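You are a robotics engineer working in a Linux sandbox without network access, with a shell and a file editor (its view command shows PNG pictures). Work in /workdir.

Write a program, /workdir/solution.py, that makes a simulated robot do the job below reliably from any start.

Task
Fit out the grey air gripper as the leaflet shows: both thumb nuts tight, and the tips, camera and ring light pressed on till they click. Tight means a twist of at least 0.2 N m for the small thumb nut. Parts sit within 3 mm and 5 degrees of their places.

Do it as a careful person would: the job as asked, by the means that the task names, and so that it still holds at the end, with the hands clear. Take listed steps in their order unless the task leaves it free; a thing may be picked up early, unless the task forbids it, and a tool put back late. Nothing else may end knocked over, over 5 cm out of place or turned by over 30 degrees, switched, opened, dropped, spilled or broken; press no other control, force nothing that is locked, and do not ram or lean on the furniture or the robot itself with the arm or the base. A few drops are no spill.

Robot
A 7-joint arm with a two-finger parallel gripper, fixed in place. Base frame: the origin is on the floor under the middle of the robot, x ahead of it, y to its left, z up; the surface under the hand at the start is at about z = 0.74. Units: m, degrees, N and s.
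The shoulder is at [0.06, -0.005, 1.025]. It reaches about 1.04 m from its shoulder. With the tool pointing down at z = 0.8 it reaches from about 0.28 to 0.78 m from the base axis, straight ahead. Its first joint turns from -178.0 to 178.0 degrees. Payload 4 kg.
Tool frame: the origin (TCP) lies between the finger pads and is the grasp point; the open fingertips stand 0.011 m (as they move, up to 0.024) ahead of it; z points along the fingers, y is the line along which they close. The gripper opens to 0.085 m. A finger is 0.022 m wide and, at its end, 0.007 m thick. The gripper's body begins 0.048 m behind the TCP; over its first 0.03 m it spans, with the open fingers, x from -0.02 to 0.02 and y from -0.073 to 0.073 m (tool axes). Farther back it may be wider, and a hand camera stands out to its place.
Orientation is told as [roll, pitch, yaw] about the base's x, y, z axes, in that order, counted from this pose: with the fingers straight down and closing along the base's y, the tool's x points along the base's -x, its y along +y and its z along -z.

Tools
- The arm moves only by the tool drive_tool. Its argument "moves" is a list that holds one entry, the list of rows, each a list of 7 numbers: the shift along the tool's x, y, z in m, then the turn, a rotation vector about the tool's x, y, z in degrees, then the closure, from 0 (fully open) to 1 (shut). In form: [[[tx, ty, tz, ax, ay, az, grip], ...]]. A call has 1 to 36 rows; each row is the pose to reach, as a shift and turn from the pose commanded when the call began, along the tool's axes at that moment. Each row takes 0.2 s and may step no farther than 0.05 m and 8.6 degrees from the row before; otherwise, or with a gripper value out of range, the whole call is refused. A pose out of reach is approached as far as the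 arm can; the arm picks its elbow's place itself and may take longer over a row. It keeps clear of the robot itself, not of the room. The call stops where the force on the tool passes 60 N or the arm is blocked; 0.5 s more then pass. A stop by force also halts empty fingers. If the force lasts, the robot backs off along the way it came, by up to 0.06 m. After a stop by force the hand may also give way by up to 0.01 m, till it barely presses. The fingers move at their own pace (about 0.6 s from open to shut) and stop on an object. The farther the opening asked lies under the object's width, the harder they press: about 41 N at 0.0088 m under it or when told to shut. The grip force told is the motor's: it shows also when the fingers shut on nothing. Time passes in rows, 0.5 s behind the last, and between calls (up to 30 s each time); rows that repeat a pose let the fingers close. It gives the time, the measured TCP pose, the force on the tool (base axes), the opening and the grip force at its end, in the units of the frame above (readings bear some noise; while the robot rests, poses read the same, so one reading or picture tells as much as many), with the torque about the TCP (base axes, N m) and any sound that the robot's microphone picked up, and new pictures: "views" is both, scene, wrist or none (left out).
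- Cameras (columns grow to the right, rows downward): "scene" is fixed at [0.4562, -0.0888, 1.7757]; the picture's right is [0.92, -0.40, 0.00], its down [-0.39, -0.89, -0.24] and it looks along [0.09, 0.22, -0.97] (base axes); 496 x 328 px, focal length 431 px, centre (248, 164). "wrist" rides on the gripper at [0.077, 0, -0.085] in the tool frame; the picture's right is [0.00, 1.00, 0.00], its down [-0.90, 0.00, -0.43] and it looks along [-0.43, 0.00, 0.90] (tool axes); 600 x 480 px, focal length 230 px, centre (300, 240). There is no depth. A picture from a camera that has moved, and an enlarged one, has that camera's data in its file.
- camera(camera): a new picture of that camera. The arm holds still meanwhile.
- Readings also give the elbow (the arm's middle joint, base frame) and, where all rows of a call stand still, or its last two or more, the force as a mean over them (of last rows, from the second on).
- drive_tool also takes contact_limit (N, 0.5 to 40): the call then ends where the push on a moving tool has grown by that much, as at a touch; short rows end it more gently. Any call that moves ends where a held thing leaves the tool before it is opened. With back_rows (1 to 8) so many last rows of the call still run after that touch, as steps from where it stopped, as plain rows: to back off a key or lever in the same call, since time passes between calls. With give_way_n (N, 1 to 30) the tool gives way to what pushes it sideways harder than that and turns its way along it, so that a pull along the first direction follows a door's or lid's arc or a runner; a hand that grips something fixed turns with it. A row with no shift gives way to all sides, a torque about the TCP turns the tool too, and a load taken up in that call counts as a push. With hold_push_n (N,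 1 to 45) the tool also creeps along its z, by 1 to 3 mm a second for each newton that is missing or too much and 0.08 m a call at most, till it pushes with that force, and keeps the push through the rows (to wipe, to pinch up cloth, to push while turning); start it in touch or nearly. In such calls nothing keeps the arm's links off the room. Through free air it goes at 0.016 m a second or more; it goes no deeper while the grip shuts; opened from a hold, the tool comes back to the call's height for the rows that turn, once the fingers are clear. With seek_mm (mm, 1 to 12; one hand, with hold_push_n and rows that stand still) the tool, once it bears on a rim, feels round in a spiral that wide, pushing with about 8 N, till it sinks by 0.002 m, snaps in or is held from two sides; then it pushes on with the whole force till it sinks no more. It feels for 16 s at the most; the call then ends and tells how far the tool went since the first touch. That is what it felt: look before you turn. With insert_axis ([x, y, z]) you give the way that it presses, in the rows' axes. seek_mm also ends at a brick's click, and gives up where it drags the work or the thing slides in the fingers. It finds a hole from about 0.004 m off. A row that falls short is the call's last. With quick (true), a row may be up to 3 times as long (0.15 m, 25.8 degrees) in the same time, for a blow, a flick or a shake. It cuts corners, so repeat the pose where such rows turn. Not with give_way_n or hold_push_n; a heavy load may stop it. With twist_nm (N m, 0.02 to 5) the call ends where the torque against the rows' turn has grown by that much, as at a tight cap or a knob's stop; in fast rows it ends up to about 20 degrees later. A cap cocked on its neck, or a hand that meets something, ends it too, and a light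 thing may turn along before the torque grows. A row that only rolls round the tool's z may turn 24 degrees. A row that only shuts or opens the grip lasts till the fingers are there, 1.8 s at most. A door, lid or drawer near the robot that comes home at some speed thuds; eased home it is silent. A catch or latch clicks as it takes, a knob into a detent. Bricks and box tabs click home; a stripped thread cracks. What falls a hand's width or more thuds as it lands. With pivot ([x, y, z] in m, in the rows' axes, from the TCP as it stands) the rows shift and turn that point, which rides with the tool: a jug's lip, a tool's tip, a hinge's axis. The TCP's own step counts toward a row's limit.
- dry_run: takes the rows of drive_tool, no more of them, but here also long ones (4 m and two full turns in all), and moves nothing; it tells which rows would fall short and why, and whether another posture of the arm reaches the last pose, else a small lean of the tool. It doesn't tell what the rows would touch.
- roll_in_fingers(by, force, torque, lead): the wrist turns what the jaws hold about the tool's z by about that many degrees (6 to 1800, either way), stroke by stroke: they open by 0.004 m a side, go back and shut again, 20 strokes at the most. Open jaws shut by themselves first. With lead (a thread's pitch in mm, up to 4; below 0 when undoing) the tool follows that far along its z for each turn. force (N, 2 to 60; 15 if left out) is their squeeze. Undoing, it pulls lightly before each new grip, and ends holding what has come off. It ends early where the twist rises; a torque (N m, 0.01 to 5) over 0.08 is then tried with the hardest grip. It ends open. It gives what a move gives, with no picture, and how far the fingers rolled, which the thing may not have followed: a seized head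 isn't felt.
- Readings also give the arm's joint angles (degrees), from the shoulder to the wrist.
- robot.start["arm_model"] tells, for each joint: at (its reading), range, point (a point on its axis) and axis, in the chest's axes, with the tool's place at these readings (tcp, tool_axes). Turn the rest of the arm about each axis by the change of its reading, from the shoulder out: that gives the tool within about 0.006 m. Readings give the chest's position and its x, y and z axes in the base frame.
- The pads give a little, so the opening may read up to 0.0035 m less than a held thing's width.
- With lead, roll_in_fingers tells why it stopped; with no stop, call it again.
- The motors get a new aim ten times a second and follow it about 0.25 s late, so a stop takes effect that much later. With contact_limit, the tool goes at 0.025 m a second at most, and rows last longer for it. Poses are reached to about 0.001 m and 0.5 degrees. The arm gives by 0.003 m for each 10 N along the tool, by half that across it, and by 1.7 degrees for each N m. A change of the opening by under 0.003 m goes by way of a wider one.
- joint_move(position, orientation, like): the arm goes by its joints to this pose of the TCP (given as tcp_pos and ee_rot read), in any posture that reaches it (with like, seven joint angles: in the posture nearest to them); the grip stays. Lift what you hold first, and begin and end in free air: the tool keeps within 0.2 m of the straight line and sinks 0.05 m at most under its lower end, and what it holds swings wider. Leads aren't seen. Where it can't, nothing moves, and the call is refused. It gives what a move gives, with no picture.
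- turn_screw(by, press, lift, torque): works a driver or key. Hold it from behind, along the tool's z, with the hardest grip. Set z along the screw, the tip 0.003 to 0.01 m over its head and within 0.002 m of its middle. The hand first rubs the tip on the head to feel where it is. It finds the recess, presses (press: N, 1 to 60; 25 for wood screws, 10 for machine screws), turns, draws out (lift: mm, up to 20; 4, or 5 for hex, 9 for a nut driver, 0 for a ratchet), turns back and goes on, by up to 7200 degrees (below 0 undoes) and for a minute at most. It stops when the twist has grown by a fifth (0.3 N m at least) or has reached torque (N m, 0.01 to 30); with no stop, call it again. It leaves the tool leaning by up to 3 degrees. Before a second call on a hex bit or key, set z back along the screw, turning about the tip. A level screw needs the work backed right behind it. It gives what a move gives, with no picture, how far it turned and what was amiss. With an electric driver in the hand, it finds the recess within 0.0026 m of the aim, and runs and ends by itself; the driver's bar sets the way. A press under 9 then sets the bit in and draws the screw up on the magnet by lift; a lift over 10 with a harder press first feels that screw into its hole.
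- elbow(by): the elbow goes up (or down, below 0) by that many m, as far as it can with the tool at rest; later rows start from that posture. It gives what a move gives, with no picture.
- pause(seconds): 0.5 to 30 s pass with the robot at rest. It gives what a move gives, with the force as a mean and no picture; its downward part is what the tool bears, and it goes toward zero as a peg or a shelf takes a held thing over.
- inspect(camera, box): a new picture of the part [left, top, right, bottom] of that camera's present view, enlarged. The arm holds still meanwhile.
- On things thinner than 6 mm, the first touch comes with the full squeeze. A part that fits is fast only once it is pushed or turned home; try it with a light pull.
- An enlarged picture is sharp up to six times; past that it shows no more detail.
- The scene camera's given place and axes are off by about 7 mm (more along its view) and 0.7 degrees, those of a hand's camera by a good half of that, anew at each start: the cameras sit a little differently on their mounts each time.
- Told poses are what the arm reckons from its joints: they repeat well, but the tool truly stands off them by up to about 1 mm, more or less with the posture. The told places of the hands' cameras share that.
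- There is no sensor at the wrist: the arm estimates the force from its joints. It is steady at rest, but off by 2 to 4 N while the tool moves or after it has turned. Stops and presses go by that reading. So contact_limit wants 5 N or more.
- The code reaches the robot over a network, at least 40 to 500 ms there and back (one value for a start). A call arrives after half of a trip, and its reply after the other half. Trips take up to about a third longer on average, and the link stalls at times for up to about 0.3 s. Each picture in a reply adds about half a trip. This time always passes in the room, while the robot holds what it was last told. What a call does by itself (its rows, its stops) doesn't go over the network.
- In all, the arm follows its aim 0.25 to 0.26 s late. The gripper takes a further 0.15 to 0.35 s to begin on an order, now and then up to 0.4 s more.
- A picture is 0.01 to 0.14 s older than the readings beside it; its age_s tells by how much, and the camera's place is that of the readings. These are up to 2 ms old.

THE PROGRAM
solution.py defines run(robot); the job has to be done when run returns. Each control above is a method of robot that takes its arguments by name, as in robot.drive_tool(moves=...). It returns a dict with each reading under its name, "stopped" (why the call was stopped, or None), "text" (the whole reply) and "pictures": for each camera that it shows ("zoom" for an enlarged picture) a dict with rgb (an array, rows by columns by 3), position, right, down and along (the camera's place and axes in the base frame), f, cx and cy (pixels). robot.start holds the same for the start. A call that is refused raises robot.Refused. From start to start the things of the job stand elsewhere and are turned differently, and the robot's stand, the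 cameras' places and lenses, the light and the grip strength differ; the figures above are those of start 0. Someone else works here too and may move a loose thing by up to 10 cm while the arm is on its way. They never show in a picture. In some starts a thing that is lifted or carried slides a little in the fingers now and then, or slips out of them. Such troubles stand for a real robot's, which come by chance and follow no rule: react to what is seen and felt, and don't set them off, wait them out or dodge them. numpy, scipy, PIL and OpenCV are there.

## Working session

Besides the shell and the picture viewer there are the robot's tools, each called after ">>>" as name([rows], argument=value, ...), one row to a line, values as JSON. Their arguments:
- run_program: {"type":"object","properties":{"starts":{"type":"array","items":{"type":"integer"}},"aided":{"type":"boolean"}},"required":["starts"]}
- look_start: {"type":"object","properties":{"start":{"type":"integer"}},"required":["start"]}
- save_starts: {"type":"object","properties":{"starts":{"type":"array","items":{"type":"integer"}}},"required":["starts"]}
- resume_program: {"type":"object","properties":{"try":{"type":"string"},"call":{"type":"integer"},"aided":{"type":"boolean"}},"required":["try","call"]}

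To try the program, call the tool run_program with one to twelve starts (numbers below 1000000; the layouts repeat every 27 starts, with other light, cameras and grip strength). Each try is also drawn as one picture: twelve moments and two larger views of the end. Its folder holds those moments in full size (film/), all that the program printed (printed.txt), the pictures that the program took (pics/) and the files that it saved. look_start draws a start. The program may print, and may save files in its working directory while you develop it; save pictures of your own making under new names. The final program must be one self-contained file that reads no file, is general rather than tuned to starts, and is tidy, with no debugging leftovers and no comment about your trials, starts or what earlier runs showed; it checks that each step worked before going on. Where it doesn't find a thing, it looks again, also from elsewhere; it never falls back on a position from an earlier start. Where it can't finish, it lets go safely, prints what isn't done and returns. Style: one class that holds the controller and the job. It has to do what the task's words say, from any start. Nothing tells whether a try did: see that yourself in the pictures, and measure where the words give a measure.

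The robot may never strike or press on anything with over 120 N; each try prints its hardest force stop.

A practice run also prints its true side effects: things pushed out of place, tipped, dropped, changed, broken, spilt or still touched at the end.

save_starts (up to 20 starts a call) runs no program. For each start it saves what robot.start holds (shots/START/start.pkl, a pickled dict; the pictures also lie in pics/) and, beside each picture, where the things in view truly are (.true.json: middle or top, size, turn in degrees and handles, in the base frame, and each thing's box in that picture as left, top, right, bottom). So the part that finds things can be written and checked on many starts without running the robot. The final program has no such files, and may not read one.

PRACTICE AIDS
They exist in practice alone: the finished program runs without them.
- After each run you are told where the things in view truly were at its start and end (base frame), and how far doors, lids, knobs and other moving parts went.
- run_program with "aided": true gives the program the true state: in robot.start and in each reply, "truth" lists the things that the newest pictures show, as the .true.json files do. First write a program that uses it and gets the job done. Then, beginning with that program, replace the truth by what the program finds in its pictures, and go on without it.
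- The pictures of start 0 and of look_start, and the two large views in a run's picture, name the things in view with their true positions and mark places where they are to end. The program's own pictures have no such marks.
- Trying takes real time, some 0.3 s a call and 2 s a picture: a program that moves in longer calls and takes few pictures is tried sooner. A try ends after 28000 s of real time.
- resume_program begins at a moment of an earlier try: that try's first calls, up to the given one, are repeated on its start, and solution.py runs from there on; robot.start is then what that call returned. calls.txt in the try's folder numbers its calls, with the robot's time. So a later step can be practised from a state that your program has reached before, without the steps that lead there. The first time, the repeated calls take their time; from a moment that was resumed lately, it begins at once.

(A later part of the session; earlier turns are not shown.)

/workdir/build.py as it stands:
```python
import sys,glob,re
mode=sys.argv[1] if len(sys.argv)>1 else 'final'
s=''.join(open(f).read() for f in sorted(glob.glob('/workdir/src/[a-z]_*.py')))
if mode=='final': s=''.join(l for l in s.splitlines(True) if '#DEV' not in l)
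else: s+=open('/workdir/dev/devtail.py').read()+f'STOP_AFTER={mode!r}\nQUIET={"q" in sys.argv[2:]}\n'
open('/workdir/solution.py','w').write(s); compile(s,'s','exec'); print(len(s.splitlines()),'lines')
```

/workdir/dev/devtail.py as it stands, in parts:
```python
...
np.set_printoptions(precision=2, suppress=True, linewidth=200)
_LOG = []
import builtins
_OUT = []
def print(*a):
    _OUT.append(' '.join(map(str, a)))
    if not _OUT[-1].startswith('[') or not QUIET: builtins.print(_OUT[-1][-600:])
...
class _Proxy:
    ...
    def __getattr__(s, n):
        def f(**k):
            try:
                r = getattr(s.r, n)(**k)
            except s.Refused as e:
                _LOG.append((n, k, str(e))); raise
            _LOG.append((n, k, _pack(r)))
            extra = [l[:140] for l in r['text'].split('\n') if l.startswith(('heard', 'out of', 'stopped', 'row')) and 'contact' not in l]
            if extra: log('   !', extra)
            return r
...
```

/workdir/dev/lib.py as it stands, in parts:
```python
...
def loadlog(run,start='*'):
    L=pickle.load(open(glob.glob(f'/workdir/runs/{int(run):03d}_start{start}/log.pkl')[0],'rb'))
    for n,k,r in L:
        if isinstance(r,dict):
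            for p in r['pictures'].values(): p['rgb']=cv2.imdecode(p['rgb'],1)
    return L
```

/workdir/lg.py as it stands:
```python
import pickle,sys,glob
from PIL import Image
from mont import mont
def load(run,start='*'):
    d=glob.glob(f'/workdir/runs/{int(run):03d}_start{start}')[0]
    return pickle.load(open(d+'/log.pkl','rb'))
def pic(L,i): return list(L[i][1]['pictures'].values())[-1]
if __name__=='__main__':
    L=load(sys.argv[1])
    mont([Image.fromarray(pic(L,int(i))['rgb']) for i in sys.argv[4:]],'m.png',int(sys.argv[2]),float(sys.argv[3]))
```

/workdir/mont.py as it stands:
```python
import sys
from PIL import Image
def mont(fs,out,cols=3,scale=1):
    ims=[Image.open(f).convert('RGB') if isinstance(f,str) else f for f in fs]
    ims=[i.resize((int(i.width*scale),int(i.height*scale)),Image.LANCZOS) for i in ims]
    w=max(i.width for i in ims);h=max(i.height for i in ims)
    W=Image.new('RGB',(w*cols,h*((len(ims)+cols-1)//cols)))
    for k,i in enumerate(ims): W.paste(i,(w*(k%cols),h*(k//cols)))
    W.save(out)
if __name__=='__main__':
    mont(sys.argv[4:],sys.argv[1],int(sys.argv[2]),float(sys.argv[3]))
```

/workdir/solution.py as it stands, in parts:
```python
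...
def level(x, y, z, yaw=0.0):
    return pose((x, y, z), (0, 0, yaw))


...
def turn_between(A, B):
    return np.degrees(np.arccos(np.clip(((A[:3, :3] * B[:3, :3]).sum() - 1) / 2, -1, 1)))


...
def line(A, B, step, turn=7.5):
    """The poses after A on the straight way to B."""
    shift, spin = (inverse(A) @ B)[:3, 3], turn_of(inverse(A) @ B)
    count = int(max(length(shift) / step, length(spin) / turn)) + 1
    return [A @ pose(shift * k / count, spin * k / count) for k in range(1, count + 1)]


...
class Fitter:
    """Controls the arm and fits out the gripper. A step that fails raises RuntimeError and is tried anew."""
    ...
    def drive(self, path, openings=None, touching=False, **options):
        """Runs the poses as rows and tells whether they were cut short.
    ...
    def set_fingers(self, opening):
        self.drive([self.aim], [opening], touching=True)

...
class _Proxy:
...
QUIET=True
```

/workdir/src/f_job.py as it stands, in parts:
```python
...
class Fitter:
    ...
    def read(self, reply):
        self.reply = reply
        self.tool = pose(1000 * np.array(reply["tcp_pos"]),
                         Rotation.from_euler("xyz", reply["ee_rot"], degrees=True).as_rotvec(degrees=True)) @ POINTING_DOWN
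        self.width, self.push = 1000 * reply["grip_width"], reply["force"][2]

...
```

```bash
cd /workdir && python - <<'EOF'
p='dev/devtail.py'; s=open(p).read()
s=s.replace('''        def f(**k):
            try:''','''        def f(**k):
            if len(_LOG) > MAX_CALLS or _time.process_time() > 900: raise Exception('dev limit')
            try:''')
s=s.replace("_LOG = []\n","_LOG = []\nMAX_CALLS = 480\n")
open(p,'w').write(s)
EOF
cd dev; cat > t.py <<'EOF'
from lib import *
L=loadlog(12,3)
for i in list(range(76,103))+list(range(126,154)):
    n,k,r=L[i]
    if 'ft_torque' in r: print(i,n,r['time'],r['ee_rot'],r['ft_torque'],r['grip_width'],r['gripper_force'], len(k.get('moves',[[]])[0]))
    else: print(i,n,[(t['centre'],t.get('turn')) for t in r.get('truth',[]) if 'nut' in t['name']] if 'truth' in r else r.keys())
print(L[100][2]['text']); print(L[92][2]['text'])
EOF
python t.py 2>&1 | cut -c1-200
```

```text
76 inspect [([0.714, 0.067, 0.747], None), ([0.6, -0.034, 0.856], None)]
77 inspect [([0.714, 0.067, 0.747], None), ([0.6, -0.034, 0.856], None)]
78 drive_tool 144.0 [0.1, 0.0, 34.3] [-0.07, 0.02, 0.2] 0.0336 0.0 5
79 drive_tool 156.8 [0.0, -0.1, 33.6] [0.16, -0.15, 0.08] 0.0261 15.9 36
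80 drive_tool 170.1 [0.0, 0.0, 33.5] [-0.1, 0.03, 0.06] 0.0261 16.3 36
81 drive_tool 183.6 [0.0, -0.1, 33.7] [-0.05, 0.07, 0.22] 0.0261 16.1 36
82 drive_tool 197.4 [0.0, 0.1, 33.5] [-0.34, -0.15, 0.1] 0.0261 16.3 36
83 drive_tool 211.1 [0.0, -0.2, 33.7] [0.14, -0.02, 0.12] 0.0261 14.6 36
84 drive_tool 212.3 [0.0, -0.1, 33.9] [-0.08, -0.16, 0.11] 0.0331 0.0 1
85 drive_tool 213.8 [0.0, -0.1, 33.9] [0.18, 0.03, -0.01] 0.0331 0.0 4
86 inspect [([0.714, 0.067, 0.747], None), ([0.6, -0.034, 0.852], None)]
87 inspect [([0.714, 0.067, 0.747], None), ([0.6, -0.034, 0.852], None)]
88 drive_tool 216.3 [0.0, -0.1, 33.9] [-0.08, -0.01, 0.12] 0.0331 0.0 5
89 drive_tool 229.6 [0.3, 0.4, 33.9] [-0.11, -0.23, 0.06] 0.0255 15.0 36
90 drive_tool 230.9 [-0.1, 0.2, 34.4] [-0.44, -0.14, 0.07] 0.0328 0.1 1
91 drive_tool 232.9 [0.3, 0.2, 146.7] [-0.31, -0.16, 0.1] 0.0328 0.1 5
92 roll_in_fingers 239.1 [0.3, -0.1, 96.5] [-0.3, -0.27, 0.01] 0.0389 0.0 0
93 drive_tool 240.6 [0.3, -0.1, 96.5] [-0.01, 0.03, 0.07] 0.0389 0.1 4
94 inspect [([0.714, 0.067, 0.747], None), ([0.6, -0.034, 0.851], None)]
95 inspect [([0.714, 0.067, 0.747], None), ([0.6, -0.034, 0.851], None)]
96 drive_tool 243.9 [0.0, 0.1, 33.9] [-0.16, -0.06, -0.03] 0.0389 0.0 10
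97 drive_tool 252.7 [0.0, -0.3, 34.3] [-0.11, 0.29, 0.06] 0.0252 13.7 24
98 drive_tool 254.0 [-0.1, -0.3, 34.3] [-0.13, 0.06, 0.02] 0.0328 0.0 1
99 drive_tool 256.2 [-0.2, 0.4, 146.1] [-0.21, -0.38, 0.03] 0.0328 0.0 5
100 roll_in_fingers 269.7 [-0.2, 0.2, 141.4] [-0.41, -0.15, 0.01] 0.0391 0.1 0
101 drive_tool 271.1 [-0.2, 0.2, 141.4] [-0.12, -0.22, 0.01] 0.0391 0.1 4
102 inspect [([0.714, 0.067, 0.747], None), ([0.6, -0.034, 0.85], None)]
126 inspect [([0.6, -0.166, 0.856], None), ([0.6, -0.034, 0.85], None)]
127 drive_tool 309.1 [-0.2, 0.0, 34.6] [0.1, 0.29, 0.13] 0.0331 0.0 5
128 drive_tool 322.7 [0.1, 0.0, 34.4] [-0.35, 0.29, 0.08] 0.0261 15.1 36
129 drive_tool 336.5 [0.0, -0.2, 34.5] [0.01, 0.28, 0.05] 0.0261 15.3 36
130 drive_tool 350.6 [0.1, -0.1, 34.5] [-0.34, 0.21, 0.02] 0.0261 15.9 36
131 drive_tool 364.2 [0.1, -0.1, 34.3] [-0.26, 0.26, 0.13] 0.0255 14.5 36
132 drive_tool 377.9 [0.0, -0.3, 34.4] [-0.02, 0.04, -0.03] 0.0252 13.4 36
133 drive_tool 379.5 [0.0, -0.3, 34.9] [-0.12, 0.11, 0.02] 0.0328 0.1 1
134 drive_tool 381.7 [-0.3, 0.3, 146.7] [-0.12, 0.03, -0.01] 0.0328 0.1 5
135 roll_in_fingers 387.9 [-0.2, -0.2, 96.7] [-0.13, 0.14, 0.04] 0.0383 0.0 0
136 drive_tool 389.3 [-0.2, -0.2, 96.7] [0.18, 0.0, -0.07] 0.0383 0.0 4
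137 inspect [([0.6, -0.166, 0.852], None), ([0.6, -0.034, 0.85], None)]
138 inspect [([0.6, -0.166, 0.852], None), ([0.6, -0.034, 0.85], None)]
139 drive_tool 392.7 [-0.1, -0.2, 34.3] [-0.25, -0.05, 0.09] 0.0383 0.0 10
140 drive_tool 407.3 [0.3, 0.2, 34.0] [-0.17, 0.47, 0.02] 0.0255 14.3 36
141 drive_tool 409.6 [0.3, 0.2, 34.0] [-0.49, 0.34, -0.01] 0.0328 0.1 1
142 drive_tool 411.8 [0.2, -0.2, 146.3] [-0.43, -0.36, 0.05] 0.0328 0.0 5
143 roll_in_fingers 418.0 [0.2, 0.0, 96.1] [-0.26, 0.24, 0.09] 0.0389 0.0 0
144 drive_tool 419.5 [0.2, 0.0, 96.2] [-0.05, -0.26, 0.06] 0.0389 0.0 4
145 inspect [([0.6, -0.166, 0.851], None), ([0.6, -0.034, 0.85], None)]
146 inspect [([0.6, -0.166, 0.851], None), ([0.6, -0.034, 0.85], None)]
147 drive_tool 422.8 [0.1, 0.0, 34.5] [-0.2, 0.35, -0.04] 0.0389 0.1 10
148 drive_tool 432.1 [0.0, -0.1, 34.2] [-0.14, 0.41, -0.02] 0.0261 15.1 24
149 drive_tool 433.4 [0.0, -0.1, 34.2] [-0.24, 0.45, -0.02] 0.0331 0.1 1
150 drive_tool 435.5 [0.0, 0.1, 146.3] [-0.32, 0.13, -0.07] 0.0331 0.0 5
151 roll_in_fingers 448.4 [0.0, 0.2, 123.1] [-0.14, 0.31, 0.07] 0.0391 0.1 0
152 drive_tool 449.9 [0.0, 0.2, 123.1] [-0.25, -0.04, -0.1] 0.0391 0.0 4
153 inspect [([0.6, -0.166, 0.85], None), ([0.6, -0.034, 0.85], None)]
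time: 269.7
tcp_pos: [0.6002, -0.0337, 0.8726]
ee_rot: [-0.2, 0.2, 141.4]
force: [-0.6, 1.6, 1.2]
mean force: [-0.85, 1.66, 1.14]
ft_torque: [-0.41, -0.15, 0.01]
grip_width: 0.0391
gripper_force: 0.1
joint angles: [-34.6, 58.5, -67.2, 79.7, 54.0, 76.4, -72.8]
elbow: [0.3468, -0.21, 1.25]
chest position: [-0.0, -0.0001, 1.0247]
chest axes: [[1.0, 0.0, 0.0], [0.0, 1.0, 0.0], [0.0, 0.0, 1.0]]
fingers rolled: 30.0
strokes: 2
stopped: the twist at the wrist rose to the torque asked for
time: 239.1
tcp_pos: [0.6002, -0.0342, 0.8729]
ee_rot: [0.3, -0.1, 96.5]
force: [-1.9, 0.1, 0.2]
mean force: [-2.05, 0.02, 0.2]
ft_torque: [-0.3, -0.27, 0.01]
grip_width: 0.0389
gripper_force: 0.0
joint angles: [-8.5, 41.1, -8.3, 80.2, 6.2, 59.5, -84.5]
elbow: [0.332, -0.0462, 1.343]
chest position: [-0.0, -0.0001, 1.0247]
chest axes: [[1.0, 0.0, 0.0], [0.0, 1.0, 0.0], [0.0, 0.0, 1.0]]
fingers rolled: 50.0
strokes: 1
```

```bash
cd /workdir/dev; cat > t.py <<'EOF'
from lib import *
L=loadlog(12,3)
print(L[76][2]['truth'][0])
for i in (71,76,86,94,102,121,126,137,145,153):
    print(i,[(t['centre'],t.get('yaw',t.get('turned'))) for t in L[i][2]['truth'] if 'nut' in t['name']])
for run in (6,7):
    L=load(run)
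    for i,e in enumerate(L):
        r=e[1]
        if 'ft_torque' in r and abs(r['tcp_pos'][2]-0.872)<0.008: print(run,i,str(e[0])[:30],r['time'],r['ee_rot'][2],r['ft_torque'][2],r['grip_width'],r['gripper_force'],(r['stopped'] or '')[:50],[(t['centre'][2],t.get('yaw',t.get('turned'))) for t in r.get('truth',[]) if 'nut' in t['name'] and t['centre'][2]>0.8])
EOF
python t.py 2>&1 | cut -c1-260
```

```text
{'name': 'gripper finger', 'centre': [0.6, -0.052, 0.868], 'size': [0.064, 0.02, 0.066], 'yaw': 90.0, 'tilt': 0, 'foot_top_z': [0.835, 0.901]}
71 [([0.714, 0.067, 0.747], -29.0), ([0.6, -0.034, 0.856], 97.0)]
76 [([0.714, 0.067, 0.747], -29.0), ([0.6, -0.034, 0.856], 97.0)]
86 [([0.714, 0.067, 0.747], -29.0), ([0.6, -0.034, 0.852], -122.0)]
94 [([0.714, 0.067, 0.747], -29.0), ([0.6, -0.034, 0.851], -145.0)]
102 [([0.714, 0.067, 0.747], -29.0), ([0.6, -0.034, 0.85], 69.0)]
121 [([0.6, -0.166, 0.856], -45.0), ([0.6, -0.034, 0.85], 69.0)]
126 [([0.6, -0.166, 0.856], -45.0), ([0.6, -0.034, 0.85], 69.0)]
137 [([0.6, -0.166, 0.852], 28.0), ([0.6, -0.034, 0.85], 69.0)]
145 [([0.6, -0.166, 0.851], 4.0), ([0.6, -0.034, 0.85], 69.0)]
153 [([0.6, -0.166, 0.85], -71.0), ([0.6, -0.034, 0.85], 69.0)]
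6 0 start 63.8 49.9 -0.31 0.0384 0.1  [(0.856, 158.0)]
6 1 drive_tool 66.9 145.1 0.05 0.0384 0.1  [(0.856, 158.0)]
6 2 roll_in_fingers 74.8 35.1 -0.35 0.0384 0.1  [(0.856, 48.0)]
6 4 drive_tool 78.5 145.1 0.21 0.0384 0.0  [(0.856, 48.0)]
6 5 roll_in_fingers 86.4 34.8 -0.4 0.0388 0.1  [(0.856, -62.0)]
6 7 drive_tool 90.0 145.1 0.25 0.0388 0.1  [(0.856, -62.0)]
6 8 roll_in_fingers 97.9 35.2 -0.49 0.0388 0.1  [(0.855, -172.0)]
6 10 drive_tool 101.6 145.1 0.02 0.0388 0.1  [(0.855, -172.0)]
6 11 roll_in_fingers 109.5 35.1 -0.54 0.0384 0.1  [(0.855, 78.0)]
6 13 drive_tool 113.1 144.8 0.1 0.0364 0.0  [(0.855, 78.0)]
6 14 drive_tool 114.5 144.8 0.09 0.0257 40.6  [(0.855, 78.0)]
6 15 drive_tool 116.8 34.7 -0.39 0.0257 41.2  [(0.855, -32.0)]
6 16 drive_tool 118.4 34.5 -0.55 0.0355 0.1  [(0.855, -32.0)]
6 17 drive_tool 121.9 145.3 -0.23 0.0355 0.1  [(0.855, -32.0)]
6 18 drive_tool 123.1 145.3 -0.16 0.026 41.1  [(0.855, -32.0)]
6 19 drive_tool 126.3 35.1 -0.31 0.026 41.0  [(0.854, -142.0)]
6 20 drive_tool 127.8 35.0 -0.41 0.0355 0.1  [(0.854, -142.0)]
6 21 drive_tool 131.4 145.3 0.21 0.0355 0.0  [(0.854, -142.0)]
6 22 drive_tool 132.6 145.2 0.23 0.0252 40.4  [(0.855, -142.0)]
6 23 drive_tool 134.9 35.2 -0.66 0.0252 40.7  [(0.854, 109.0)]
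6 24 drive_tool 136.5 35.1 -0.76 0.0364 0.1  [(0.854, 109.0)]
6 26 drive_tool 140.1 145.3 -0.08 0.0364 0.0  [(0.854, 109.0)]
6 27 drive_tool 141.3 145.2 0.02 0.0257 40.7  [(0.854, 108.0)]
6 28 drive_tool 143.6 35.1 -0.56 0.0257 41.0  [(0.854, -2.0)]
6 29 drive_tool 145.5 35.2 -0.57 0.0355 0.1  [(0.854, -2.0)]
6 30 drive_tool 149.1 145.2 -0.26 0.0355 0.0  [(0.854, -2.0)]
6 31 drive_tool 150.2 145.1 -0.06 0.026 40.6  [(0.854, -2.0)]
6 32 drive_tool 152.5 34.9 -0.66 0.026 40.3  [(0.854, -112.0)]
6 33 drive_tool 154.1 34.9 -0.67 0.0355 0.0  [(0.854, -112.0)]
6 34 drive_tool 157.7 145.3 -0.27 0.036 0.8  [(0.854, -80.0)]
6 35 drive_tool 158.8 145.0 -0.04 0.0252 40.3  [(0.854, -80.0)]
6 36 drive_tool 161.2 35.1 -0.25 0.0252 41.2  [(0.853, 170.0)]
6 37 drive_tool 162.8 35.2 -0.38 0.0364 0.1  [(0.853, 170.0)]
6 39 drive_tool 166.4 145.3 -0.01 0.0367 2.3  [(0.854, -110.0)]
6 40 drive_tool 167.6 145.2 0.06 0.0252 40.4  [(0.854, -109.0)]
6 41 drive_tool 169.9 34.8 -0.45 0.0252 41.2  [(0.853, 140.0)]
6 42 drive_tool 171.8 35.0 -0.45 0.0364 0.0  [(0.853, 140.0)]
6 43 drive_tool 175.3 144.7 -0.15 0.0372 3.4  [(0.854, -140.0)]
6 44 drive_tool 176.5 145.1 -0.09 0.0252 40.6  [(0.854, -139.0)]
6 45 drive_tool 179.2 35.1 -0.37 0.0252 40.7  [(0.853, 110.0)]
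6 46 drive_tool 180.8 35.3 -0.34 0.0364 0.1  [(0.853, 110.0)]
6 47 drive_tool 184.4 144.5 0.11 0.0372 3.3  [(0.854, -140.0)]
6 48 drive_tool 185.8 144.8 0.19 0.0252 40.9  [(0.854, -139.0)]
6 49 drive_tool 188.5 34.6 -0.31 0.0252 40.9  [(0.853, 110.0)]
6 50 drive_tool 190.4 34.7 -0.3 0.0364 0.0  [(0.853, 110.0)]
7 0 start 63.8 49.9 -0.31 0.0384 0.1  [(0.856, 158.0)]
7 1 drive_tool 64.9 32.0 -0.4 0.0343 0.1  [(0.856, 158.0)]
7 2 drive_tool 69.5 31.8 0.04 0.0252 24.8  [(0.856, 45.0)]
7 5 drive_tool 79.7 142.1 0.35 0.034 0.1 stopped in row 4: the torque grew by the amount as [(0.856, -72.0)]
7 7 drive_tool 89.5 -101.9 0.03 0.0257 23.9  [(0.855, 174.0)]
7 8 drive_tool 94.9 -102.3 -0.02 0.0252 23.4  [(0.855, 62.0)]
7 10 drive_tool 105.3 -102.2 -0.06 0.0252 24.4  [(0.854, -175.0)]
7 11 drive_tool 111.0 -102.3 0.12 0.0252 24.2  [(0.854, 66.0)]
7 12 drive_tool 116.7 -102.1 0.12 0.0252 24.7  [(0.854, -54.0)]
7 13 drive_tool 122.4 -102.3 -0.02 0.0257 25.1  [(0.853, -173.0)]
7 14 drive_tool 128.2 -102.4 0.12 0.0257 24.2  [(0.853, 70.0)]
7 15 drive_tool 133.5 -102.0 -0.13 0.026 23.9  [(0.853, -46.0)]
7 16 drive_tool 138.7 -102.0 0.18 0.026 24.2  [(0.852, -161.0)]
7 17 drive_tool 143.9 -101.7 -0.09 0.0252 23.0  [(0.852, 93.0)]
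7 18 drive_tool 149.2 -101.7 -0.11 0.0252 24.2  [(0.852, -24.0)]
7 19 drive_tool 154.4 -102.0 0.21 0.0252 22.9  [(0.851, -144.0)]
7 20 drive_tool 159.6 -101.6 -0.04 0.0252 24.0  [(0.851, 96.0)]
7 21 drive_tool 165.0 -101.5 0.0 0.0252 24.0  [(0.851, -24.0)]
7 22 drive_tool 170.2 -101.5 0.02 0.0252 24.3  [(0.85, -143.0)]
7 29 drive_tool 194.4 123.4 0.33 0.0343 0.3 stopped in row 18: the arm was blocked (hand on so [(0.85, -161.0)]
7 30 drive_tool 195.7 122.6 0.16 0.0 33.4  [(0.85, -161.0)]
7 31 drive_tool 200.1 65.6 -0.22 0.0 32.4  [(0.85, -161.0)]
7 32 drive_tool 201.3 65.6 -0.25 0.034 0.0  [(0.85, -161.0)]
7 34 roll_in_fingers 203.7 65.6 -0.23 0.0 33.0 the jaws are shut, and hold nothing [(0.85, -161.0)]
7 83 drive_tool 271.9 -180.0 0.02 0.0428 40.7  [(0.85, -161.0)]
7 85 drive_tool 274.9 -180.0 0.14 0.0428 39.9 stopped in row 12: the force on the tool changed b [(0.85, -161.0)]
7 86 drive_tool 276.0 -180.0 0.14 0.0428 40.5  [(0.85, -161.0)]
7 87 drive_tool 277.2 -180.0 0.14 0.0428 40.8  [(0.85, -161.0)]
```

```bash
cd /workdir; cat dev/e7.py | head -60; cat runs/009_start0/printed.txt | cut -c1-200 | head -70
```

```text
def run(robot):
    b=C(robot); b.grip=0.6
    def tr(name):
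        b.zoom(b.p+b.R@[0.0,0,0.03],4); print([(t['centre'],t['yaw']) for t in b.log[-1][1]['truth'] if name in t['name']][:1])
    b.move([0.65,-0.016,0.8765],ori(0,0,34)); b.cp,b.cR=b.p.copy(),b.R.copy()
    b.move([0.65,-0.016,0.8765],ori(0,0,34))
    z=0.000311
    for k in range(6):
        rows=[]
        for j in range(3):
            rows+=[[0,0,j*z,0,0,0,0.61]]+[[0,0,j*z,0,0,-112*i/5,0.61] for i in range(1,6)]+[[0,0,j*z,0,0,-112,0.75]]+[[0,0,z*(j+i/5),0,0,-112+112*i/5,0.75] for i in range(1,6)]
        r=b.call('drive_tool',moves=[rows]); b.brief('3')
    tr('nut')
    for k in range(5):
        b.call('drive_tool',moves=[[[0,0,0,0,0,0,0.61]]+[[0,0,0,0,0,-112*i/5,0.61] for i in range(1,6)]+[[0,0,0,0,0,-112,0.75]]]); b.brief('back')
        b.call('drive_tool',moves=[[[0,0,z*i/5,0,0,112*i/5,0.75] for i in range(1,6)]]); b.brief('light'); tr('nut')
    b.call('drive_tool',moves=[[[0,0,0,0,0,0,0.61]]+[[0,0,0,0,0,-112*i/5,0.61] for i in range(1,6)]])
    b.call('roll_in_fingers',by=50,lead=1.0,torque=0.35); b.brief('roll'); tr('nut')
    b.still(1,1.0); b.brief('shut')
    b.call('drive_tool',moves=[[[0,0,0,0,0,2*i,1.0] for i in range(1,12)]],twist_nm=0.5); b.brief('slow')
    b.still(1,0.61); b.brief('open'); tr('nut')
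    b.still(1,1.0)
    for k in range(5):
        b.call('drive_tool',moves=[[[0,0,0,0,0,2*i,1.0] for i in range(1,4)]]); b.brief('force')
    b.still(1,0.61); b.brief('open'); tr('nut')
    b.save()
3 3 t 78.7 [0.6499, -0.0156, 0.8756] [-0.2, 0.2, 33.8] F [-0.3, 0.0, -2.1] T [-0.12, 0.09, -0.45] w 0.026 17.4 []
4 3 t 92.2 [0.6502, -0.0156, 0.8745] [-0.2, -0.1, 33.8] F [0.3, -1.3, 0.2] T [-0.1, 0.11, -0.48] w 0.026 16.4 []
5 3 t 105.3 [0.6498, -0.0154, 0.8737] [-0.2, 0.1, 33.7] F [-0.5, -1.1, -1.5] T [0.02, 0.05, -0.47] w 0.026 16.9 []
6 3 t 119.5 [0.6496, -0.0157, 0.8733] [-0.2, -0.2, 33.8] F [-0.7, -2.3, -0.7] T [0.2, -0.14, -0.4] w 0.026 17.6 []
7 3 t 133.2 [0.6498, -0.0158, 0.872] [-0.1, 0.0, 33.8] F [-0.6, -0.9, -0.4] T [0.11, -0.03, -0.39] w 0.026 16.7 []
8 3 t 146.7 [0.6493, -0.0158, 0.8709] [0.0, -0.2, 33.8] F [-0.4, -2.2, -1.8] T [0.13, -0.06, -0.44] w 0.026 17.0 []
[([0.65, -0.016, 0.851], -26.0)]
10 back t 150.3 [0.6505, -0.0158, 0.8713] [0.3, -0.1, 145.9] F [1.5, -0.6, 0.9] T [0.08, -0.12, 0.2] w 0.0257 16.1 []
11 light t 152.2 [0.65, -0.0156, 0.8706] [-0.1, -0.1, 33.7] F [-1.4, -0.5, 0.0] T [-0.08, -0.16, -0.33] w 0.0252 14.2 []
[([0.65, -0.016, 0.851], -132.0)]
13 back t 155.8 [0.6496, -0.0157, 0.8712] [-0.1, 0.2, 145.8] F [1.3, 0.4, 0.5] T [0.02, -0.01, 0.12] w 0.0257 15.8 []
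14 light t 158.0 [0.6505, -0.0153, 0.8704] [-0.1, -0.1, 33.7] F [-0.1, -0.4, -2.3] T [0.23, -0.07, -0.38] w 0.026 16.9 []
[([0.65, -0.016, 0.85], -175.0)]
16 back t 161.4 [0.6504, -0.0158, 0.8704] [0.2, 0.3, 145.6] F [0.5, 0.3, 1.3] T [-0.02, -0.18, 0.08] w 0.0257 15.3 []
17 light t 164.1 [0.6502, -0.0154, 0.8685] [0.0, -0.1, 33.8] F [2.3, 2.0, -5.4] T [-0.23, -0.02, -0.48] w 0.026 15.5 []
[([0.65, -0.016, 0.85], -176.0)]
19 back t 169.1 [0.6504, -0.016, 0.8722] [0.2, 0.3, 145.7] F [2.3, 0.0, 3.1] T [-0.11, 0.03, 0.12] w 0.0257 16.3 []
20 light t 171.0 [0.6495, -0.0156, 0.8686] [-0.1, -0.1, 34.0] F [3.0, 0.5, -0.6] T [0.07, 0.46, -0.15] w 0.026 16.2 []
[([0.65, -0.016, 0.85], -178.0)]
22 back t 174.4 [0.6496, -0.0154, 0.8705] [0.2, 0.2, 145.7] F [1.7, 1.5, 0.3] T [0.13, -0.21, 0.13] w 0.0257 16.3 []
23 light t 176.4 [0.6492, -0.016, 0.8684] [-0.3, 0.0, 33.9] F [-0.2, -2.0, -2.2] T [0.09, -0.09, -0.41] w 0.026 15.8 []
[([0.65, -0.016, 0.85], -178.0)]
26 roll t 191.1 [0.6497, -0.0154, 0.8698] [0.0, 0.1, 131.7] F [-0.9, 0.2, 1.6] T [0.04, -0.27, 0.1] w 0.0393 0.0 ['fingers rolled: 11.0', 'strokes: 2', 'stopped: the twist at the wrist rose to the tor
[([0.65, -0.016, 0.85], 177.0)]
28 shut t 192.3 [0.6497, -0.0154, 0.8699] [0.0, 0.1, 131.7] F [-1.1, 0.7, 1.6] T [-0.13, -0.16, 0.16] w 0.0252 40.5 []
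29 slow t 195.4 [0.6496, -0.015, 0.8698] [-0.1, 0.1, 122.0] F [-0.1, -1.1, -0.1] T [0.09, -0.03, -0.2] w 0.0257 40.5 ['stopped in row 7: the torque grew by the amount asked; the commanded pose is now 
30 open t 196.7 [0.6495, -0.0151, 0.8699] [-0.1, 0.1, 122.5] F [1.7, 0.4, -0.4] T [-0.1, 0.22, -0.16] w 0.0337 0.2 []
[([0.65, -0.016, 0.85], 172.0)]
33 force t 199.2 [0.6492, -0.0144, 0.8699] [-0.1, 0.1, 117.1] F [0.2, -1.8, -2.3] T [0.3, -0.03, 0.31] w 0.026 40.7 []
34 force t 200.3 [0.6492, -0.014, 0.8698] [-0.1, 0.1, 110.8] F [2.2, 0.0, -1.8] T [-0.09, 0.27, 0.04] w 0.026 40.9 []
35 force t 201.5 [0.6496, -0.0147, 0.8698] [-0.2, 0.0, 104.6] F [1.5, 0.4, -1.5] T [0.09, 0.19, -0.1] w 0.0257 41.1 []
36 force t 202.7 [0.6497, -0.0148, 0.8698] [-0.1, 0.0, 98.8] F [0.9, -0.5, -2.1] T [0.13, 0.17, 0.02] w 0.0252 41.0 []
37 force t 203.8 [0.6497, -0.0148, 0.8698] [-0.2, 0.0, 92.9] F [1.2, -0.8, -1.0] T [-0.18, 0.2, 0.23] w 0.0252 40.9 []
38 open t 205.0 [0.6497, -0.0148, 0.8698] [-0.2, 0.0, 92.3] F [0.7, -0.8, -1.0] T [-0.01, 0.19, -0.27] w 0.0332 0.1 []
[([0.65, -0.016, 0.85], 171.0)]
```

```bash
cd /workdir; cat > dev/x1.py <<'EOF'
def run(robot):
    P=_Proxy(robot); F=Fitter.__new__(Fitter); F.robot=P; F.read(robot.start); F.aim=F.tool; F.opening=F.width; F.held=None
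    T0=F.tool
    def nut():
        r=P.inspect(camera='wrist',box=[200,200,400,360])
        return [(t['centre'],t['yaw']) for t in r['truth'] if 'nut' in t['name'] and t['centre'][2]>0.8]
    def say(w): print(w,F.reply['time'],F.reply['ee_rot'],F.reply['ft_torque'][2],F.reply['gripper_force'],[l[:60] for l in F.reply['text'].splitlines() if l.startswith(('stop','fing','heard','strok'))],nut())
    say('start')
    for force,tq in ((40,0.35),(40,0.35),(25,0.35),(60,0.45)):
        F.read(P.roll_in_fingers(by=40,lead=1,torque=tq,force=force)); F.aim,F.opening=F.tool,F.width; say(f'roll {force} {tq}')
        F.drive(line(F.aim,T0,5,20))
    F.read(P.roll_in_fingers(by=40,lead=1,torque=0.35,force=10)); F.aim,F.opening=F.tool,F.width; say('light')
    F.drive(line(F.aim,T0@level(0,0,0,70),5,20))
    F.set_fingers(0)
    for k in range(8):
        F.drive([F.aim@level(0,0,0,-(1 if k<4 else 6))]*3,touching=True); say('undo')
    F.set_fingers(33)
    F.drive(line(F.aim,T0,5,20))
    F.read(P.roll_in_fingers(by=110,lead=1,torque=0.35,force=40)); F.aim,F.opening=F.tool,F.width; say('roll from free')
EOF
python build.py full; cat dev/x1.py >> solution.py
```

```text
1488 lines
```

>>> resume_program(try="012_start2", call=108, aided=true)

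```text
start 2: the program ran to its end; ended at 342 s after 37 calls; force stops 0; side effects: none; picture: runs/013_start2/film.png
truly, at the start (base frame, m): gripper finger middle [0.69, 0.369, 0.773], turned -33.0 degrees; gripper finger middle [0.595, -0.076, 0.773], turned -153.0 degrees; small thumb nut middle [0.729, -0.033, 0.747], turned 59.0 degrees; rubber tip middle [0.529, 0.235, 0.753], turned 132.0 degrees; small thumb nut middle [0.501, 0.122, 0.747], turned 85.0 degrees; rubber tip middle [0.546, 0.076, 0.753], turned -88.0 degrees; small camera middle [0.394, 0.166, 0.767], turned -142.0 degrees; ring light middle [0.585, -0.154, 0.746], turned -174.0 degrees
truly, at the end (base frame, m): gripper finger middle [0.65, 0.098, 0.868], turned 90.0 degrees; gripper finger middle [0.65, 0.003, 0.868], turned -90.0 degrees; small thumb nut middle [0.65, -0.016, 0.85], turned 57.0 degrees; rubber tip middle [0.529, 0.235, 0.753], turned 132.0 degrees; small thumb nut middle [0.501, 0.122, 0.747], turned 85.0 degrees; rubber tip middle [0.546, 0.076, 0.753], turned -88.0 degrees; small camera middle [0.394, 0.166, 0.767], turned -142.0 degrees; ring light middle [0.585, -0.154, 0.746], turned -174.0 degrees; leaflet middle [0.885, 0.086, 0.873], turned -96.0 degrees
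start 279.8 [0.0, 0.1, 145.9] 0.03 0.0 [] [([0.65, -0.016, 0.85], 57.0)]
roll 40 0.35 286.3 [-0.1, -0.1, 106.0] -0.02 0.0 ['fingers rolled: 40.0', 'strokes: 1'] [([0.65, -0.016, 0.85], 57.0)]
roll 40 0.35 293.9 [0.1, 0.1, 106.0] -0.03 0.1 ['fingers rolled: 40.0', 'strokes: 1'] [([0.65, -0.016, 0.85], 57.0)]
roll 25 0.35 301.9 [-0.3, 0.0, 106.0] 0.0 0.1 ['fingers rolled: 40.0', 'strokes: 1'] [([0.65, -0.016, 0.85], 56.0)]
roll 60 0.45 309.9 [0.2, 0.1, 105.8] -0.02 0.0 ['fingers rolled: 40.0', 'strokes: 1'] [([0.65, -0.016, 0.85], 56.0)]
light 317.8 [-0.4, -0.1, 105.9] 0.07 0.1 ['fingers rolled: 40.0', 'strokes: 1'] [([0.65, -0.016, 0.85], 56.0)]
undo 321.3 [0.4, 0.3, 76.5] -0.07 22.5 [] [([0.65, -0.016, 0.85], 56.0)]
undo 322.6 [0.3, 0.2, 77.7] -0.12 23.2 [] [([0.65, -0.016, 0.85], 57.0)]
undo 323.8 [0.1, 0.5, 78.7] -0.11 22.9 [] [([0.65, -0.016, 0.85], 57.0)]
undo 325.1 [0.0, 0.3, 79.7] -0.13 22.6 [] [([0.65, -0.016, 0.85], 57.0)]
undo 326.4 [0.3, 0.2, 85.8] -0.07 22.6 [] [([0.65, -0.016, 0.85], 58.0)]
undo 327.6 [0.4, 0.2, 91.7] -0.13 22.5 [] [([0.65, -0.016, 0.85], 58.0)]
undo 328.9 [0.1, 0.2, 98.0] 0.06 23.0 [] [([0.65, -0.016, 0.85], 58.0)]
undo 330.2 [0.1, 0.2, 103.6] -0.06 23.2 [] [([0.65, -0.016, 0.85], 58.0)]
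roll from free 341.9 [-0.4, 0.0, 35.7] -0.03 0.1 ['fingers rolled: 110.0', 'strokes: 2'] [([0.65, -0.016, 0.85], 57.0)]
```

```bash
cd /workdir; cat > dev/x2.py <<'EOF'
def run(robot):
    r=robot.drive_tool(moves=[[[0,0,0,0,0,0,1.0]]*2])
    a=r['gripper_force']
    out=[]
    for s in (1,1,-1,-1):
        r=robot.drive_tool(moves=[[[0,0,0,0,0,s*4*k,1.0] for k in (1,2,3)]]); out.append(r['ft_torque'][2])
    print('GRIP',a,out)
EOF
cp dev/x2.py solution.py; cd dev; python - <<'EOF'
from lib import *
for st in (3,9):
    L=loadlog(12,st); print(st,max(r.get('gripper_force',0) for n,k,r in L))
EOF
```

```text
3 38.3
9 40.4
```

>>> run_program(starts=[1,2,4,5,6,7,8,10,11,12,14,17], aided=true)

```text
start 1: the program ran to its end; ended at 7 s after 5 calls; force stops 0; side effects: none; picture: runs/014_start1/film.png
truly, at the start (base frame, m): gripper finger middle [0.431, 0.318, 0.773], turned -54.0 degrees; gripper finger middle [0.429, 0.071, 0.773], turned 169.0 degrees; small thumb nut middle [0.768, 0.326, 0.747], turned 119.0 degrees; rubber tip middle [0.492, 0.131, 0.753], turned 46.0 degrees; small thumb nut middle [0.519, 0.207, 0.747], turned 151.0 degrees; rubber tip middle [0.457, -0.073, 0.753], turned 42.0 degrees; small camera middle [0.581, 0.471, 0.767], turned -59.0 degrees; ring light middle [0.62, -0.006, 0.746], turned 12.0 degrees
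truly, at the end (base frame, m): gripper finger middle [0.431, 0.318, 0.773], turned -54.0 degrees; gripper finger middle [0.429, 0.071, 0.773], turned 169.0 degrees; small thumb nut middle [0.768, 0.326, 0.747], turned 119.0 degrees; rubber tip middle [0.492, 0.131, 0.753], turned 46.0 degrees; small thumb nut middle [0.519, 0.207, 0.747], turned 151.0 degrees; rubber tip middle [0.457, -0.073, 0.753], turned 42.0 degrees; small camera middle [0.581, 0.471, 0.767], turned -59.0 degrees; ring light middle [0.62, -0.006, 0.746], turned 12.0 degrees
GRIP 25.4 [0.01, 0.11, 0.01, 0.0]

start 2: the program ran to its end; ended at 7 s after 5 calls; force stops 0; side effects: none; picture: runs/014_start2/film.png
truly, at the start (base frame, m): gripper finger middle [0.69, 0.369, 0.773], turned -33.0 degrees; gripper finger middle [0.595, -0.076, 0.773], turned -153.0 degrees; small thumb nut middle [0.729, -0.033, 0.747], turned 59.0 degrees; rubber tip middle [0.529, 0.235, 0.753], turned 132.0 degrees; small thumb nut middle [0.501, 0.122, 0.747], turned 85.0 degrees; rubber tip middle [0.546, 0.076, 0.753], turned -88.0 degrees; small camera middle [0.394, 0.166, 0.767], turned -142.0 degrees; ring light middle [0.585, -0.154, 0.746], turned -174.0 degrees
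truly, at the end (base frame, m): gripper finger middle [0.69, 0.369, 0.773], turned -33.0 degrees; gripper finger middle [0.595, -0.076, 0.773], turned -153.0 degrees; small thumb nut middle [0.729, -0.033, 0.747], turned 59.0 degrees; rubber tip middle [0.529, 0.235, 0.753], turned 132.0 degrees; small thumb nut middle [0.501, 0.122, 0.747], turned 85.0 degrees; rubber tip middle [0.546, 0.076, 0.753], turned -88.0 degrees; small camera middle [0.394, 0.166, 0.767], turned -142.0 degrees; ring light middle [0.585, -0.154, 0.746], turned -174.0 degrees
GRIP 18.4 [-0.03, -0.04, -0.02, -0.07]

start 4: the program ran to its end; ended at 6 s after 5 calls; force stops 0; side effects: none; picture: runs/014_start4/film.png
truly, at the start (base frame, m): gripper finger middle [0.53, 0.374, 0.773], turned 120.0 degrees; gripper finger middle [0.501, 0.148, 0.773], turned 161.0 degrees; small thumb nut middle [0.703, 0.195, 0.747], turned -110.0 degrees; rubber tip middle [0.747, 0.415, 0.753], turned 81.0 degrees; small thumb nut middle [0.597, -0.199, 0.747], turned 10.0 degrees; rubber tip middle [0.443, 0.066, 0.753], turned 53.0 degrees; small camera middle [0.527, 0.039, 0.767], turned -155.0 degrees; ring light middle [0.67, 0.027, 0.746], turned 122.0 degrees
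truly, at the end (base frame, m): gripper finger middle [0.53, 0.374, 0.773], turned 120.0 degrees; gripper finger middle [0.501, 0.148, 0.773], turned 161.0 degrees; small thumb nut middle [0.703, 0.195, 0.747], turned -110.0 degrees; rubber tip middle [0.747, 0.415, 0.753], turned 81.0 degrees; small thumb nut middle [0.597, -0.199, 0.747], turned 10.0 degrees; rubber tip middle [0.443, 0.066, 0.753], turned 53.0 degrees; small camera middle [0.527, 0.039, 0.767], turned -155.0 degrees; ring light middle [0.67, 0.027, 0.746], turned 122.0 degrees
GRIP 35.5 [-0.24, -0.18, 0.0, -0.07]

start 5: the program ran to its end; ended at 7 s after 5 calls; force stops 0; side effects: none; picture: runs/014_start5/film.png
truly, at the start (base frame, m): gripper finger middle [0.79, 0.312, 0.773], turned -4.0 degrees; gripper finger middle [0.643, -0.355, 0.773], turned -38.0 degrees; small thumb nut middle [0.548, 0.061, 0.747], turned -173.0 degrees; rubber tip middle [0.596, 0.289, 0.753], turned 89.0 degrees; small thumb nut middle [0.557, -0.061, 0.747], turned 152.0 degrees; rubber tip middle [0.653, -0.119, 0.753], turned 30.0 degrees; small camera middle [0.631, -0.038, 0.767], turned 67.0 degrees; ring light middle [0.769, -0.171, 0.746], turned -105.0 degrees
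truly, at the end (base frame, m): gripper finger middle [0.79, 0.312, 0.773], turned -4.0 degrees; gripper finger middle [0.643, -0.355, 0.773], turned -38.0 degrees; small thumb nut middle [0.548, 0.061, 0.747], turned -173.0 degrees; rubber tip middle [0.596, 0.289, 0.753], turned 89.0 degrees; small thumb nut middle [0.557, -0.061, 0.747], turned 152.0 degrees; rubber tip middle [0.653, -0.119, 0.753], turned 30.0 degrees; small camera middle [0.631, -0.038, 0.767], turned 67.0 degrees; ring light middle [0.769, -0.171, 0.746], turned -105.0 degrees
GRIP 19.6 [0.02, 0.02, 0.01, -0.11]

start 6: the program ran to its end; ended at 8 s after 5 calls; force stops 0; side effects: none; picture: runs/014_start6/film.png
truly, at the start (base frame, m): gripper finger middle [0.48, 0.201, 0.773], turned 118.0 degrees; gripper finger middle [0.731, -0.151, 0.773], turned -71.0 degrees; small thumb nut middle [0.675, 0.4, 0.747], turned -97.0 degrees; rubber tip middle [0.737, 0.31, 0.753], turned 93.0 degrees; small thumb nut middle [0.549, -0.053, 0.747], turned 165.0 degrees; rubber tip middle [0.553, 0.052, 0.753], turned -179.0 degrees; small camera middle [0.652, 0.153, 0.767], turned -131.0 degrees; ring light middle [0.578, -0.246, 0.746], turned 20.0 degrees
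truly, at the end (base frame, m): gripper finger middle [0.48, 0.201, 0.773], turned 118.0 degrees; gripper finger middle [0.731, -0.151, 0.773], turned -71.0 degrees; small thumb nut middle [0.675, 0.4, 0.747], turned -97.0 degrees; small thumb nut middle [0.549, -0.053, 0.747], turned 165.0 degrees; rubber tip middle [0.553, 0.052, 0.753], turned -179.0 degrees; small camera middle [0.652, 0.153, 0.767], turned -131.0 degrees; ring light middle [0.578, -0.246, 0.746], turned 20.0 degrees
GRIP 16.5 [-0.07, -0.07, -0.18, 0.08]

start 7: the program ran to its end; ended at 7 s after 5 calls; force stops 0; side effects: none; picture: runs/014_start7/film.png
truly, at the start (base frame, m): gripper finger middle [0.746, 0.137, 0.773], turned -147.0 degrees; gripper finger middle [0.815, -0.181, 0.773], turned -69.0 degrees; small thumb nut middle [0.558, -0.073, 0.747], turned -39.0 degrees; rubber tip middle [0.445, -0.048, 0.753], turned -22.0 degrees; small thumb nut middle [0.574, 0.139, 0.747], turned -6.0 degrees; rubber tip middle [0.549, -0.017, 0.753], turned -33.0 degrees; small camera middle [0.574, 0.229, 0.767], turned -101.0 degrees; ring light middle [0.671, -0.12, 0.746], turned -54.0 degrees
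truly, at the end (base frame, m): gripper finger middle [0.746, 0.137, 0.773], turned -147.0 degrees; gripper finger middle [0.815, -0.181, 0.773], turned -69.0 degrees; small thumb nut middle [0.558, -0.073, 0.747], turned -39.0 degrees; rubber tip middle [0.445, -0.048, 0.753], turned -22.0 degrees; small thumb nut middle [0.574, 0.139, 0.747], turned -6.0 degrees; rubber tip middle [0.549, -0.017, 0.753], turned -33.0 degrees; small camera middle [0.574, 0.229, 0.767], turned -101.0 degrees; ring light middle [0.671, -0.12, 0.746], turned -54.0 degrees
GRIP 35.2 [-0.21, -0.16, -0.08, -0.19]

start 8: the program ran to its end; ended at 6 s after 5 calls; force stops 0; side effects: none; picture: runs/014_start8/film.png
truly, at the start (base frame, m): gripper finger middle [0.534, 0.185, 0.773], turned -44.0 degrees; gripper finger middle [0.765, 0.216, 0.773], turned -54.0 degrees; small thumb nut middle [0.663, 0.108, 0.747], turned 56.0 degrees; rubber tip middle [0.457, 0.28, 0.753], turned 42.0 degrees; small thumb nut middle [0.639, 0.273, 0.747], turned -155.0 degrees; rubber tip middle [0.667, -0.005, 0.753], turned 81.0 degrees; small camera middle [0.543, 0.294, 0.767], turned 172.0 degrees; ring light middle [0.567, 0.102, 0.746], turned -134.0 degrees
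truly, at the end (base frame, m): gripper finger middle [0.534, 0.185, 0.773], turned -44.0 degrees; gripper finger middle [0.765, 0.216, 0.773], turned -54.0 degrees; small thumb nut middle [0.663, 0.108, 0.747], turned 56.0 degrees; rubber tip middle [0.457, 0.28, 0.753], turned 42.0 degrees; small thumb nut middle [0.639, 0.273, 0.747], turned -155.0 degrees; rubber tip middle [0.667, -0.005, 0.753], turned 81.0 degrees; small camera middle [0.543, 0.294, 0.767], turned 172.0 degrees; ring light middle [0.567, 0.102, 0.746], turned -134.0 degrees
GRIP 31.3 [-0.03, -0.07, -0.02, 0.02]

start 10: the program ran to its end; ended at 7 s after 5 calls; force stops 0; side effects: none; picture: runs/014_start10/film.png
truly, at the start (base frame, m): gripper finger middle [0.593, 0.041, 0.773], turned -11.0 degrees; gripper finger middle [0.674, -0.024, 0.773], turned 105.0 degrees; small thumb nut middle [0.75, 0.294, 0.747], turned -66.0 degrees; rubber tip middle [0.655, 0.224, 0.753], turned -74.0 degrees; small thumb nut middle [0.629, 0.148, 0.747], turned 31.0 degrees; rubber tip middle [0.776, -0.209, 0.753], turned -103.0 degrees; small camera middle [0.535, 0.187, 0.767], turned -62.0 degrees; ring light middle [0.469, -0.09, 0.746], turned -46.0 degrees
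truly, at the end (base frame, m): gripper finger middle [0.593, 0.041, 0.773], turned -11.0 degrees; gripper finger middle [0.674, -0.024, 0.773], turned 105.0 degrees; small thumb nut middle [0.75, 0.294, 0.747], turned -66.0 degrees; rubber tip middle [0.655, 0.224, 0.753], turned -74.0 degrees; small thumb nut middle [0.629, 0.148, 0.747], turned 31.0 degrees; rubber tip middle [0.776, -0.209, 0.753], turned -103.0 degrees; small camera middle [0.535, 0.187, 0.767], turned -62.0 degrees; ring light middle [0.469, -0.09, 0.746], turned -46.0 degrees
GRIP 15.9 [0.01, 0.09, 0.1, 0.05]

start 11: the program ran to its end; ended at 7 s after 5 calls; force stops 0; side effects: none; picture: runs/014_start11/film.png
truly, at the start (base frame, m): gripper finger middle [0.665, -0.254, 0.773], turned -67.0 degrees; gripper finger middle [0.54, -0.336, 0.773], turned -48.0 degrees; small thumb nut middle [0.561, 0.061, 0.747], turned -178.0 degrees; rubber tip middle [0.542, -0.115, 0.753], turned -123.0 degrees; small thumb nut middle [0.567, -0.483, 0.747], turned 141.0 degrees; rubber tip middle [0.481, -0.29, 0.753], turned 127.0 degrees; small camera middle [0.663, -0.094, 0.767], turned 51.0 degrees; ring light middle [0.364, -0.181, 0.746], turned 79.0 degrees
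truly, at the end (base frame, m): gripper finger middle [0.665, -0.254, 0.773], turned -67.0 degrees; gripper finger middle [0.54, -0.336, 0.773], turned -48.0 degrees; small thumb nut middle [0.561, 0.061, 0.747], turned -178.0 degrees; rubber tip middle [0.542, -0.115, 0.753], turned -123.0 degrees; small thumb nut middle [0.567, -0.483, 0.747], turned 141.0 degrees; rubber tip middle [0.481, -0.29, 0.753], turned 127.0 degrees; small camera middle [0.663, -0.094, 0.767], turned 51.0 degrees; ring light middle [0.364, -0.181, 0.746], turned 79.0 degrees
GRIP 28.1 [0.24, 0.27, 0.21, 0.15]

start 12: the program ran to its end; ended at 6 s after 5 calls; force stops 0; side effects: none; picture: runs/014_start12/film.png
truly, at the start (base frame, m): gripper finger middle [0.506, 0.064, 0.773], turned 77.0 degrees; gripper finger middle [0.671, -0.272, 0.773], turned -50.0 degrees; small thumb nut middle [0.64, 0.115, 0.747], turned 160.0 degrees; rubber tip middle [0.551, 0.142, 0.753], turned 66.0 degrees; small thumb nut middle [0.745, 0.074, 0.747], turned -47.0 degrees; rubber tip middle [0.742, -0.307, 0.753], turned -69.0 degrees; small camera middle [0.51, 0.246, 0.767], turned 23.0 degrees; ring light middle [0.656, -0.157, 0.746], turned -154.0 degrees
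truly, at the end (base frame, m): gripper finger middle [0.506, 0.064, 0.773], turned 77.0 degrees; gripper finger middle [0.671, -0.272, 0.773], turned -50.0 degrees; small thumb nut middle [0.64, 0.115, 0.747], turned 160.0 degrees; rubber tip middle [0.551, 0.142, 0.753], turned 66.0 degrees; small thumb nut middle [0.745, 0.074, 0.747], turned -47.0 degrees; rubber tip middle [0.742, -0.307, 0.753], turned -69.0 degrees; small camera middle [0.51, 0.246, 0.767], turned 23.0 degrees; ring light middle [0.656, -0.157, 0.746], turned -154.0 degrees
GRIP 20.3 [-0.03, -0.08, -0.08, 0.07]

start 14: the program ran to its end; ended at 8 s after 5 calls; force stops 0; side effects: none; picture: runs/014_start14/film.png
truly, at the start (base frame, m): gripper finger middle [0.464, 0.252, 0.773], turned 123.0 degrees; gripper finger middle [0.545, 0.188, 0.773], turned 159.0 degrees; small thumb nut middle [0.538, 0.128, 0.747], turned -18.0 degrees; rubber tip middle [0.523, 0.249, 0.753], turned 114.0 degrees; small thumb nut middle [0.696, 0.034, 0.747], turned -28.0 degrees; rubber tip middle [0.62, 0.035, 0.753], turned -95.0 degrees; small camera middle [0.636, 0.402, 0.767], turned -75.0 degrees; ring light middle [0.448, -0.109, 0.746], turned 161.0 degrees
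truly, at the end (base frame, m): gripper finger middle [0.464, 0.252, 0.773], turned 123.0 degrees; gripper finger middle [0.545, 0.188, 0.773], turned 159.0 degrees; small thumb nut middle [0.538, 0.128, 0.747], turned -18.0 degrees; rubber tip middle [0.523, 0.249, 0.753], turned 114.0 degrees; small thumb nut middle [0.696, 0.034, 0.747], turned -28.0 degrees; rubber tip middle [0.62, 0.035, 0.753], turned -95.0 degrees; small camera middle [0.636, 0.402, 0.767], turned -75.0 degrees; ring light middle [0.448, -0.109, 0.746], turned 161.0 degrees
GRIP 32.5 [-0.02, 0.11, 0.06, 0.07]

start 17: the program ran to its end; ended at 7 s after 5 calls; force stops 0; side effects: none; picture: runs/014_start17/film.png
truly, at the start (base frame, m): gripper finger middle [0.437, -0.294, 0.773], turned -167.0 degrees; gripper finger middle [0.284, -0.797, 0.773], turned -123.0 degrees; small thumb nut middle [0.482, -0.351, 0.747], turned -132.0 degrees; rubber tip middle [0.582, -0.383, 0.753], turned 161.0 degrees; small thumb nut middle [0.421, -0.555, 0.747], turned 31.0 degrees; rubber tip middle [0.2, -0.612, 0.753], turned 37.0 degrees; small camera middle [0.693, -0.355, 0.767], turned -135.0 degrees; ring light middle [0.342, -0.408, 0.746], turned -23.0 degrees
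truly, at the end (base frame, m): gripper finger middle [0.437, -0.294, 0.773], turned -167.0 degrees; gripper finger middle [0.284, -0.797, 0.773], turned -123.0 degrees; small thumb nut middle [0.482, -0.351, 0.747], turned -132.0 degrees; rubber tip middle [0.582, -0.383, 0.753], turned 161.0 degrees; small thumb nut middle [0.421, -0.555, 0.747], turned 31.0 degrees; rubber tip middle [0.2, -0.612, 0.753], turned 37.0 degrees; small camera middle [0.693, -0.355, 0.767], turned -135.0 degrees; ring light middle [0.342, -0.408, 0.746], turned -23.0 degrees
GRIP 33.5 [0.07, 0.07, -0.04, -0.02]
```

```bash
cd /workdir; cat > dev/x1.py <<'EOF'
def run(robot):
    P=_Proxy(robot); F=Fitter.__new__(Fitter); F.robot=P; F.read(robot.start); F.aim=F.tool; F.opening=F.width; F.held=None
    T0=F.tool
    global QUIET; QUIET=True
    def nut():
        r=P.inspect(camera='wrist',box=[200,200,400,360])
        return [(t['centre'][2],t['yaw']) for t in r['truth'] if 'nut' in t['name'] and t['centre'][2]>0.8]
    print(T0[:3,3])
    for op,step in ((33,4),(0,4),(33,20),(0,20)):
        out=[]
        for tq in (0.1,0.15,0.2,0.25,0.3,0.4):
            F.set_fingers(33); F.aim=F.tool; F.drive(line(F.aim,T0,5,20)); F.set_fingers(op)
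            s=F.drive([T0@level(0,0,0,a) for a in range(step,61 if step<10 else 101,step)],twist_nm=tq)
            out.append(f"{tq}:{'STOP' if s else 'no'} {turn_between(F.tool,T0):.0f} T{F.reply['ft_torque'][2]} w{F.width:.1f}")
            if not s: break
        print(op,step,out,nut())
EOF
python build.py full; cat dev/x1.py >> solution.py
```

```text
1488 lines
```

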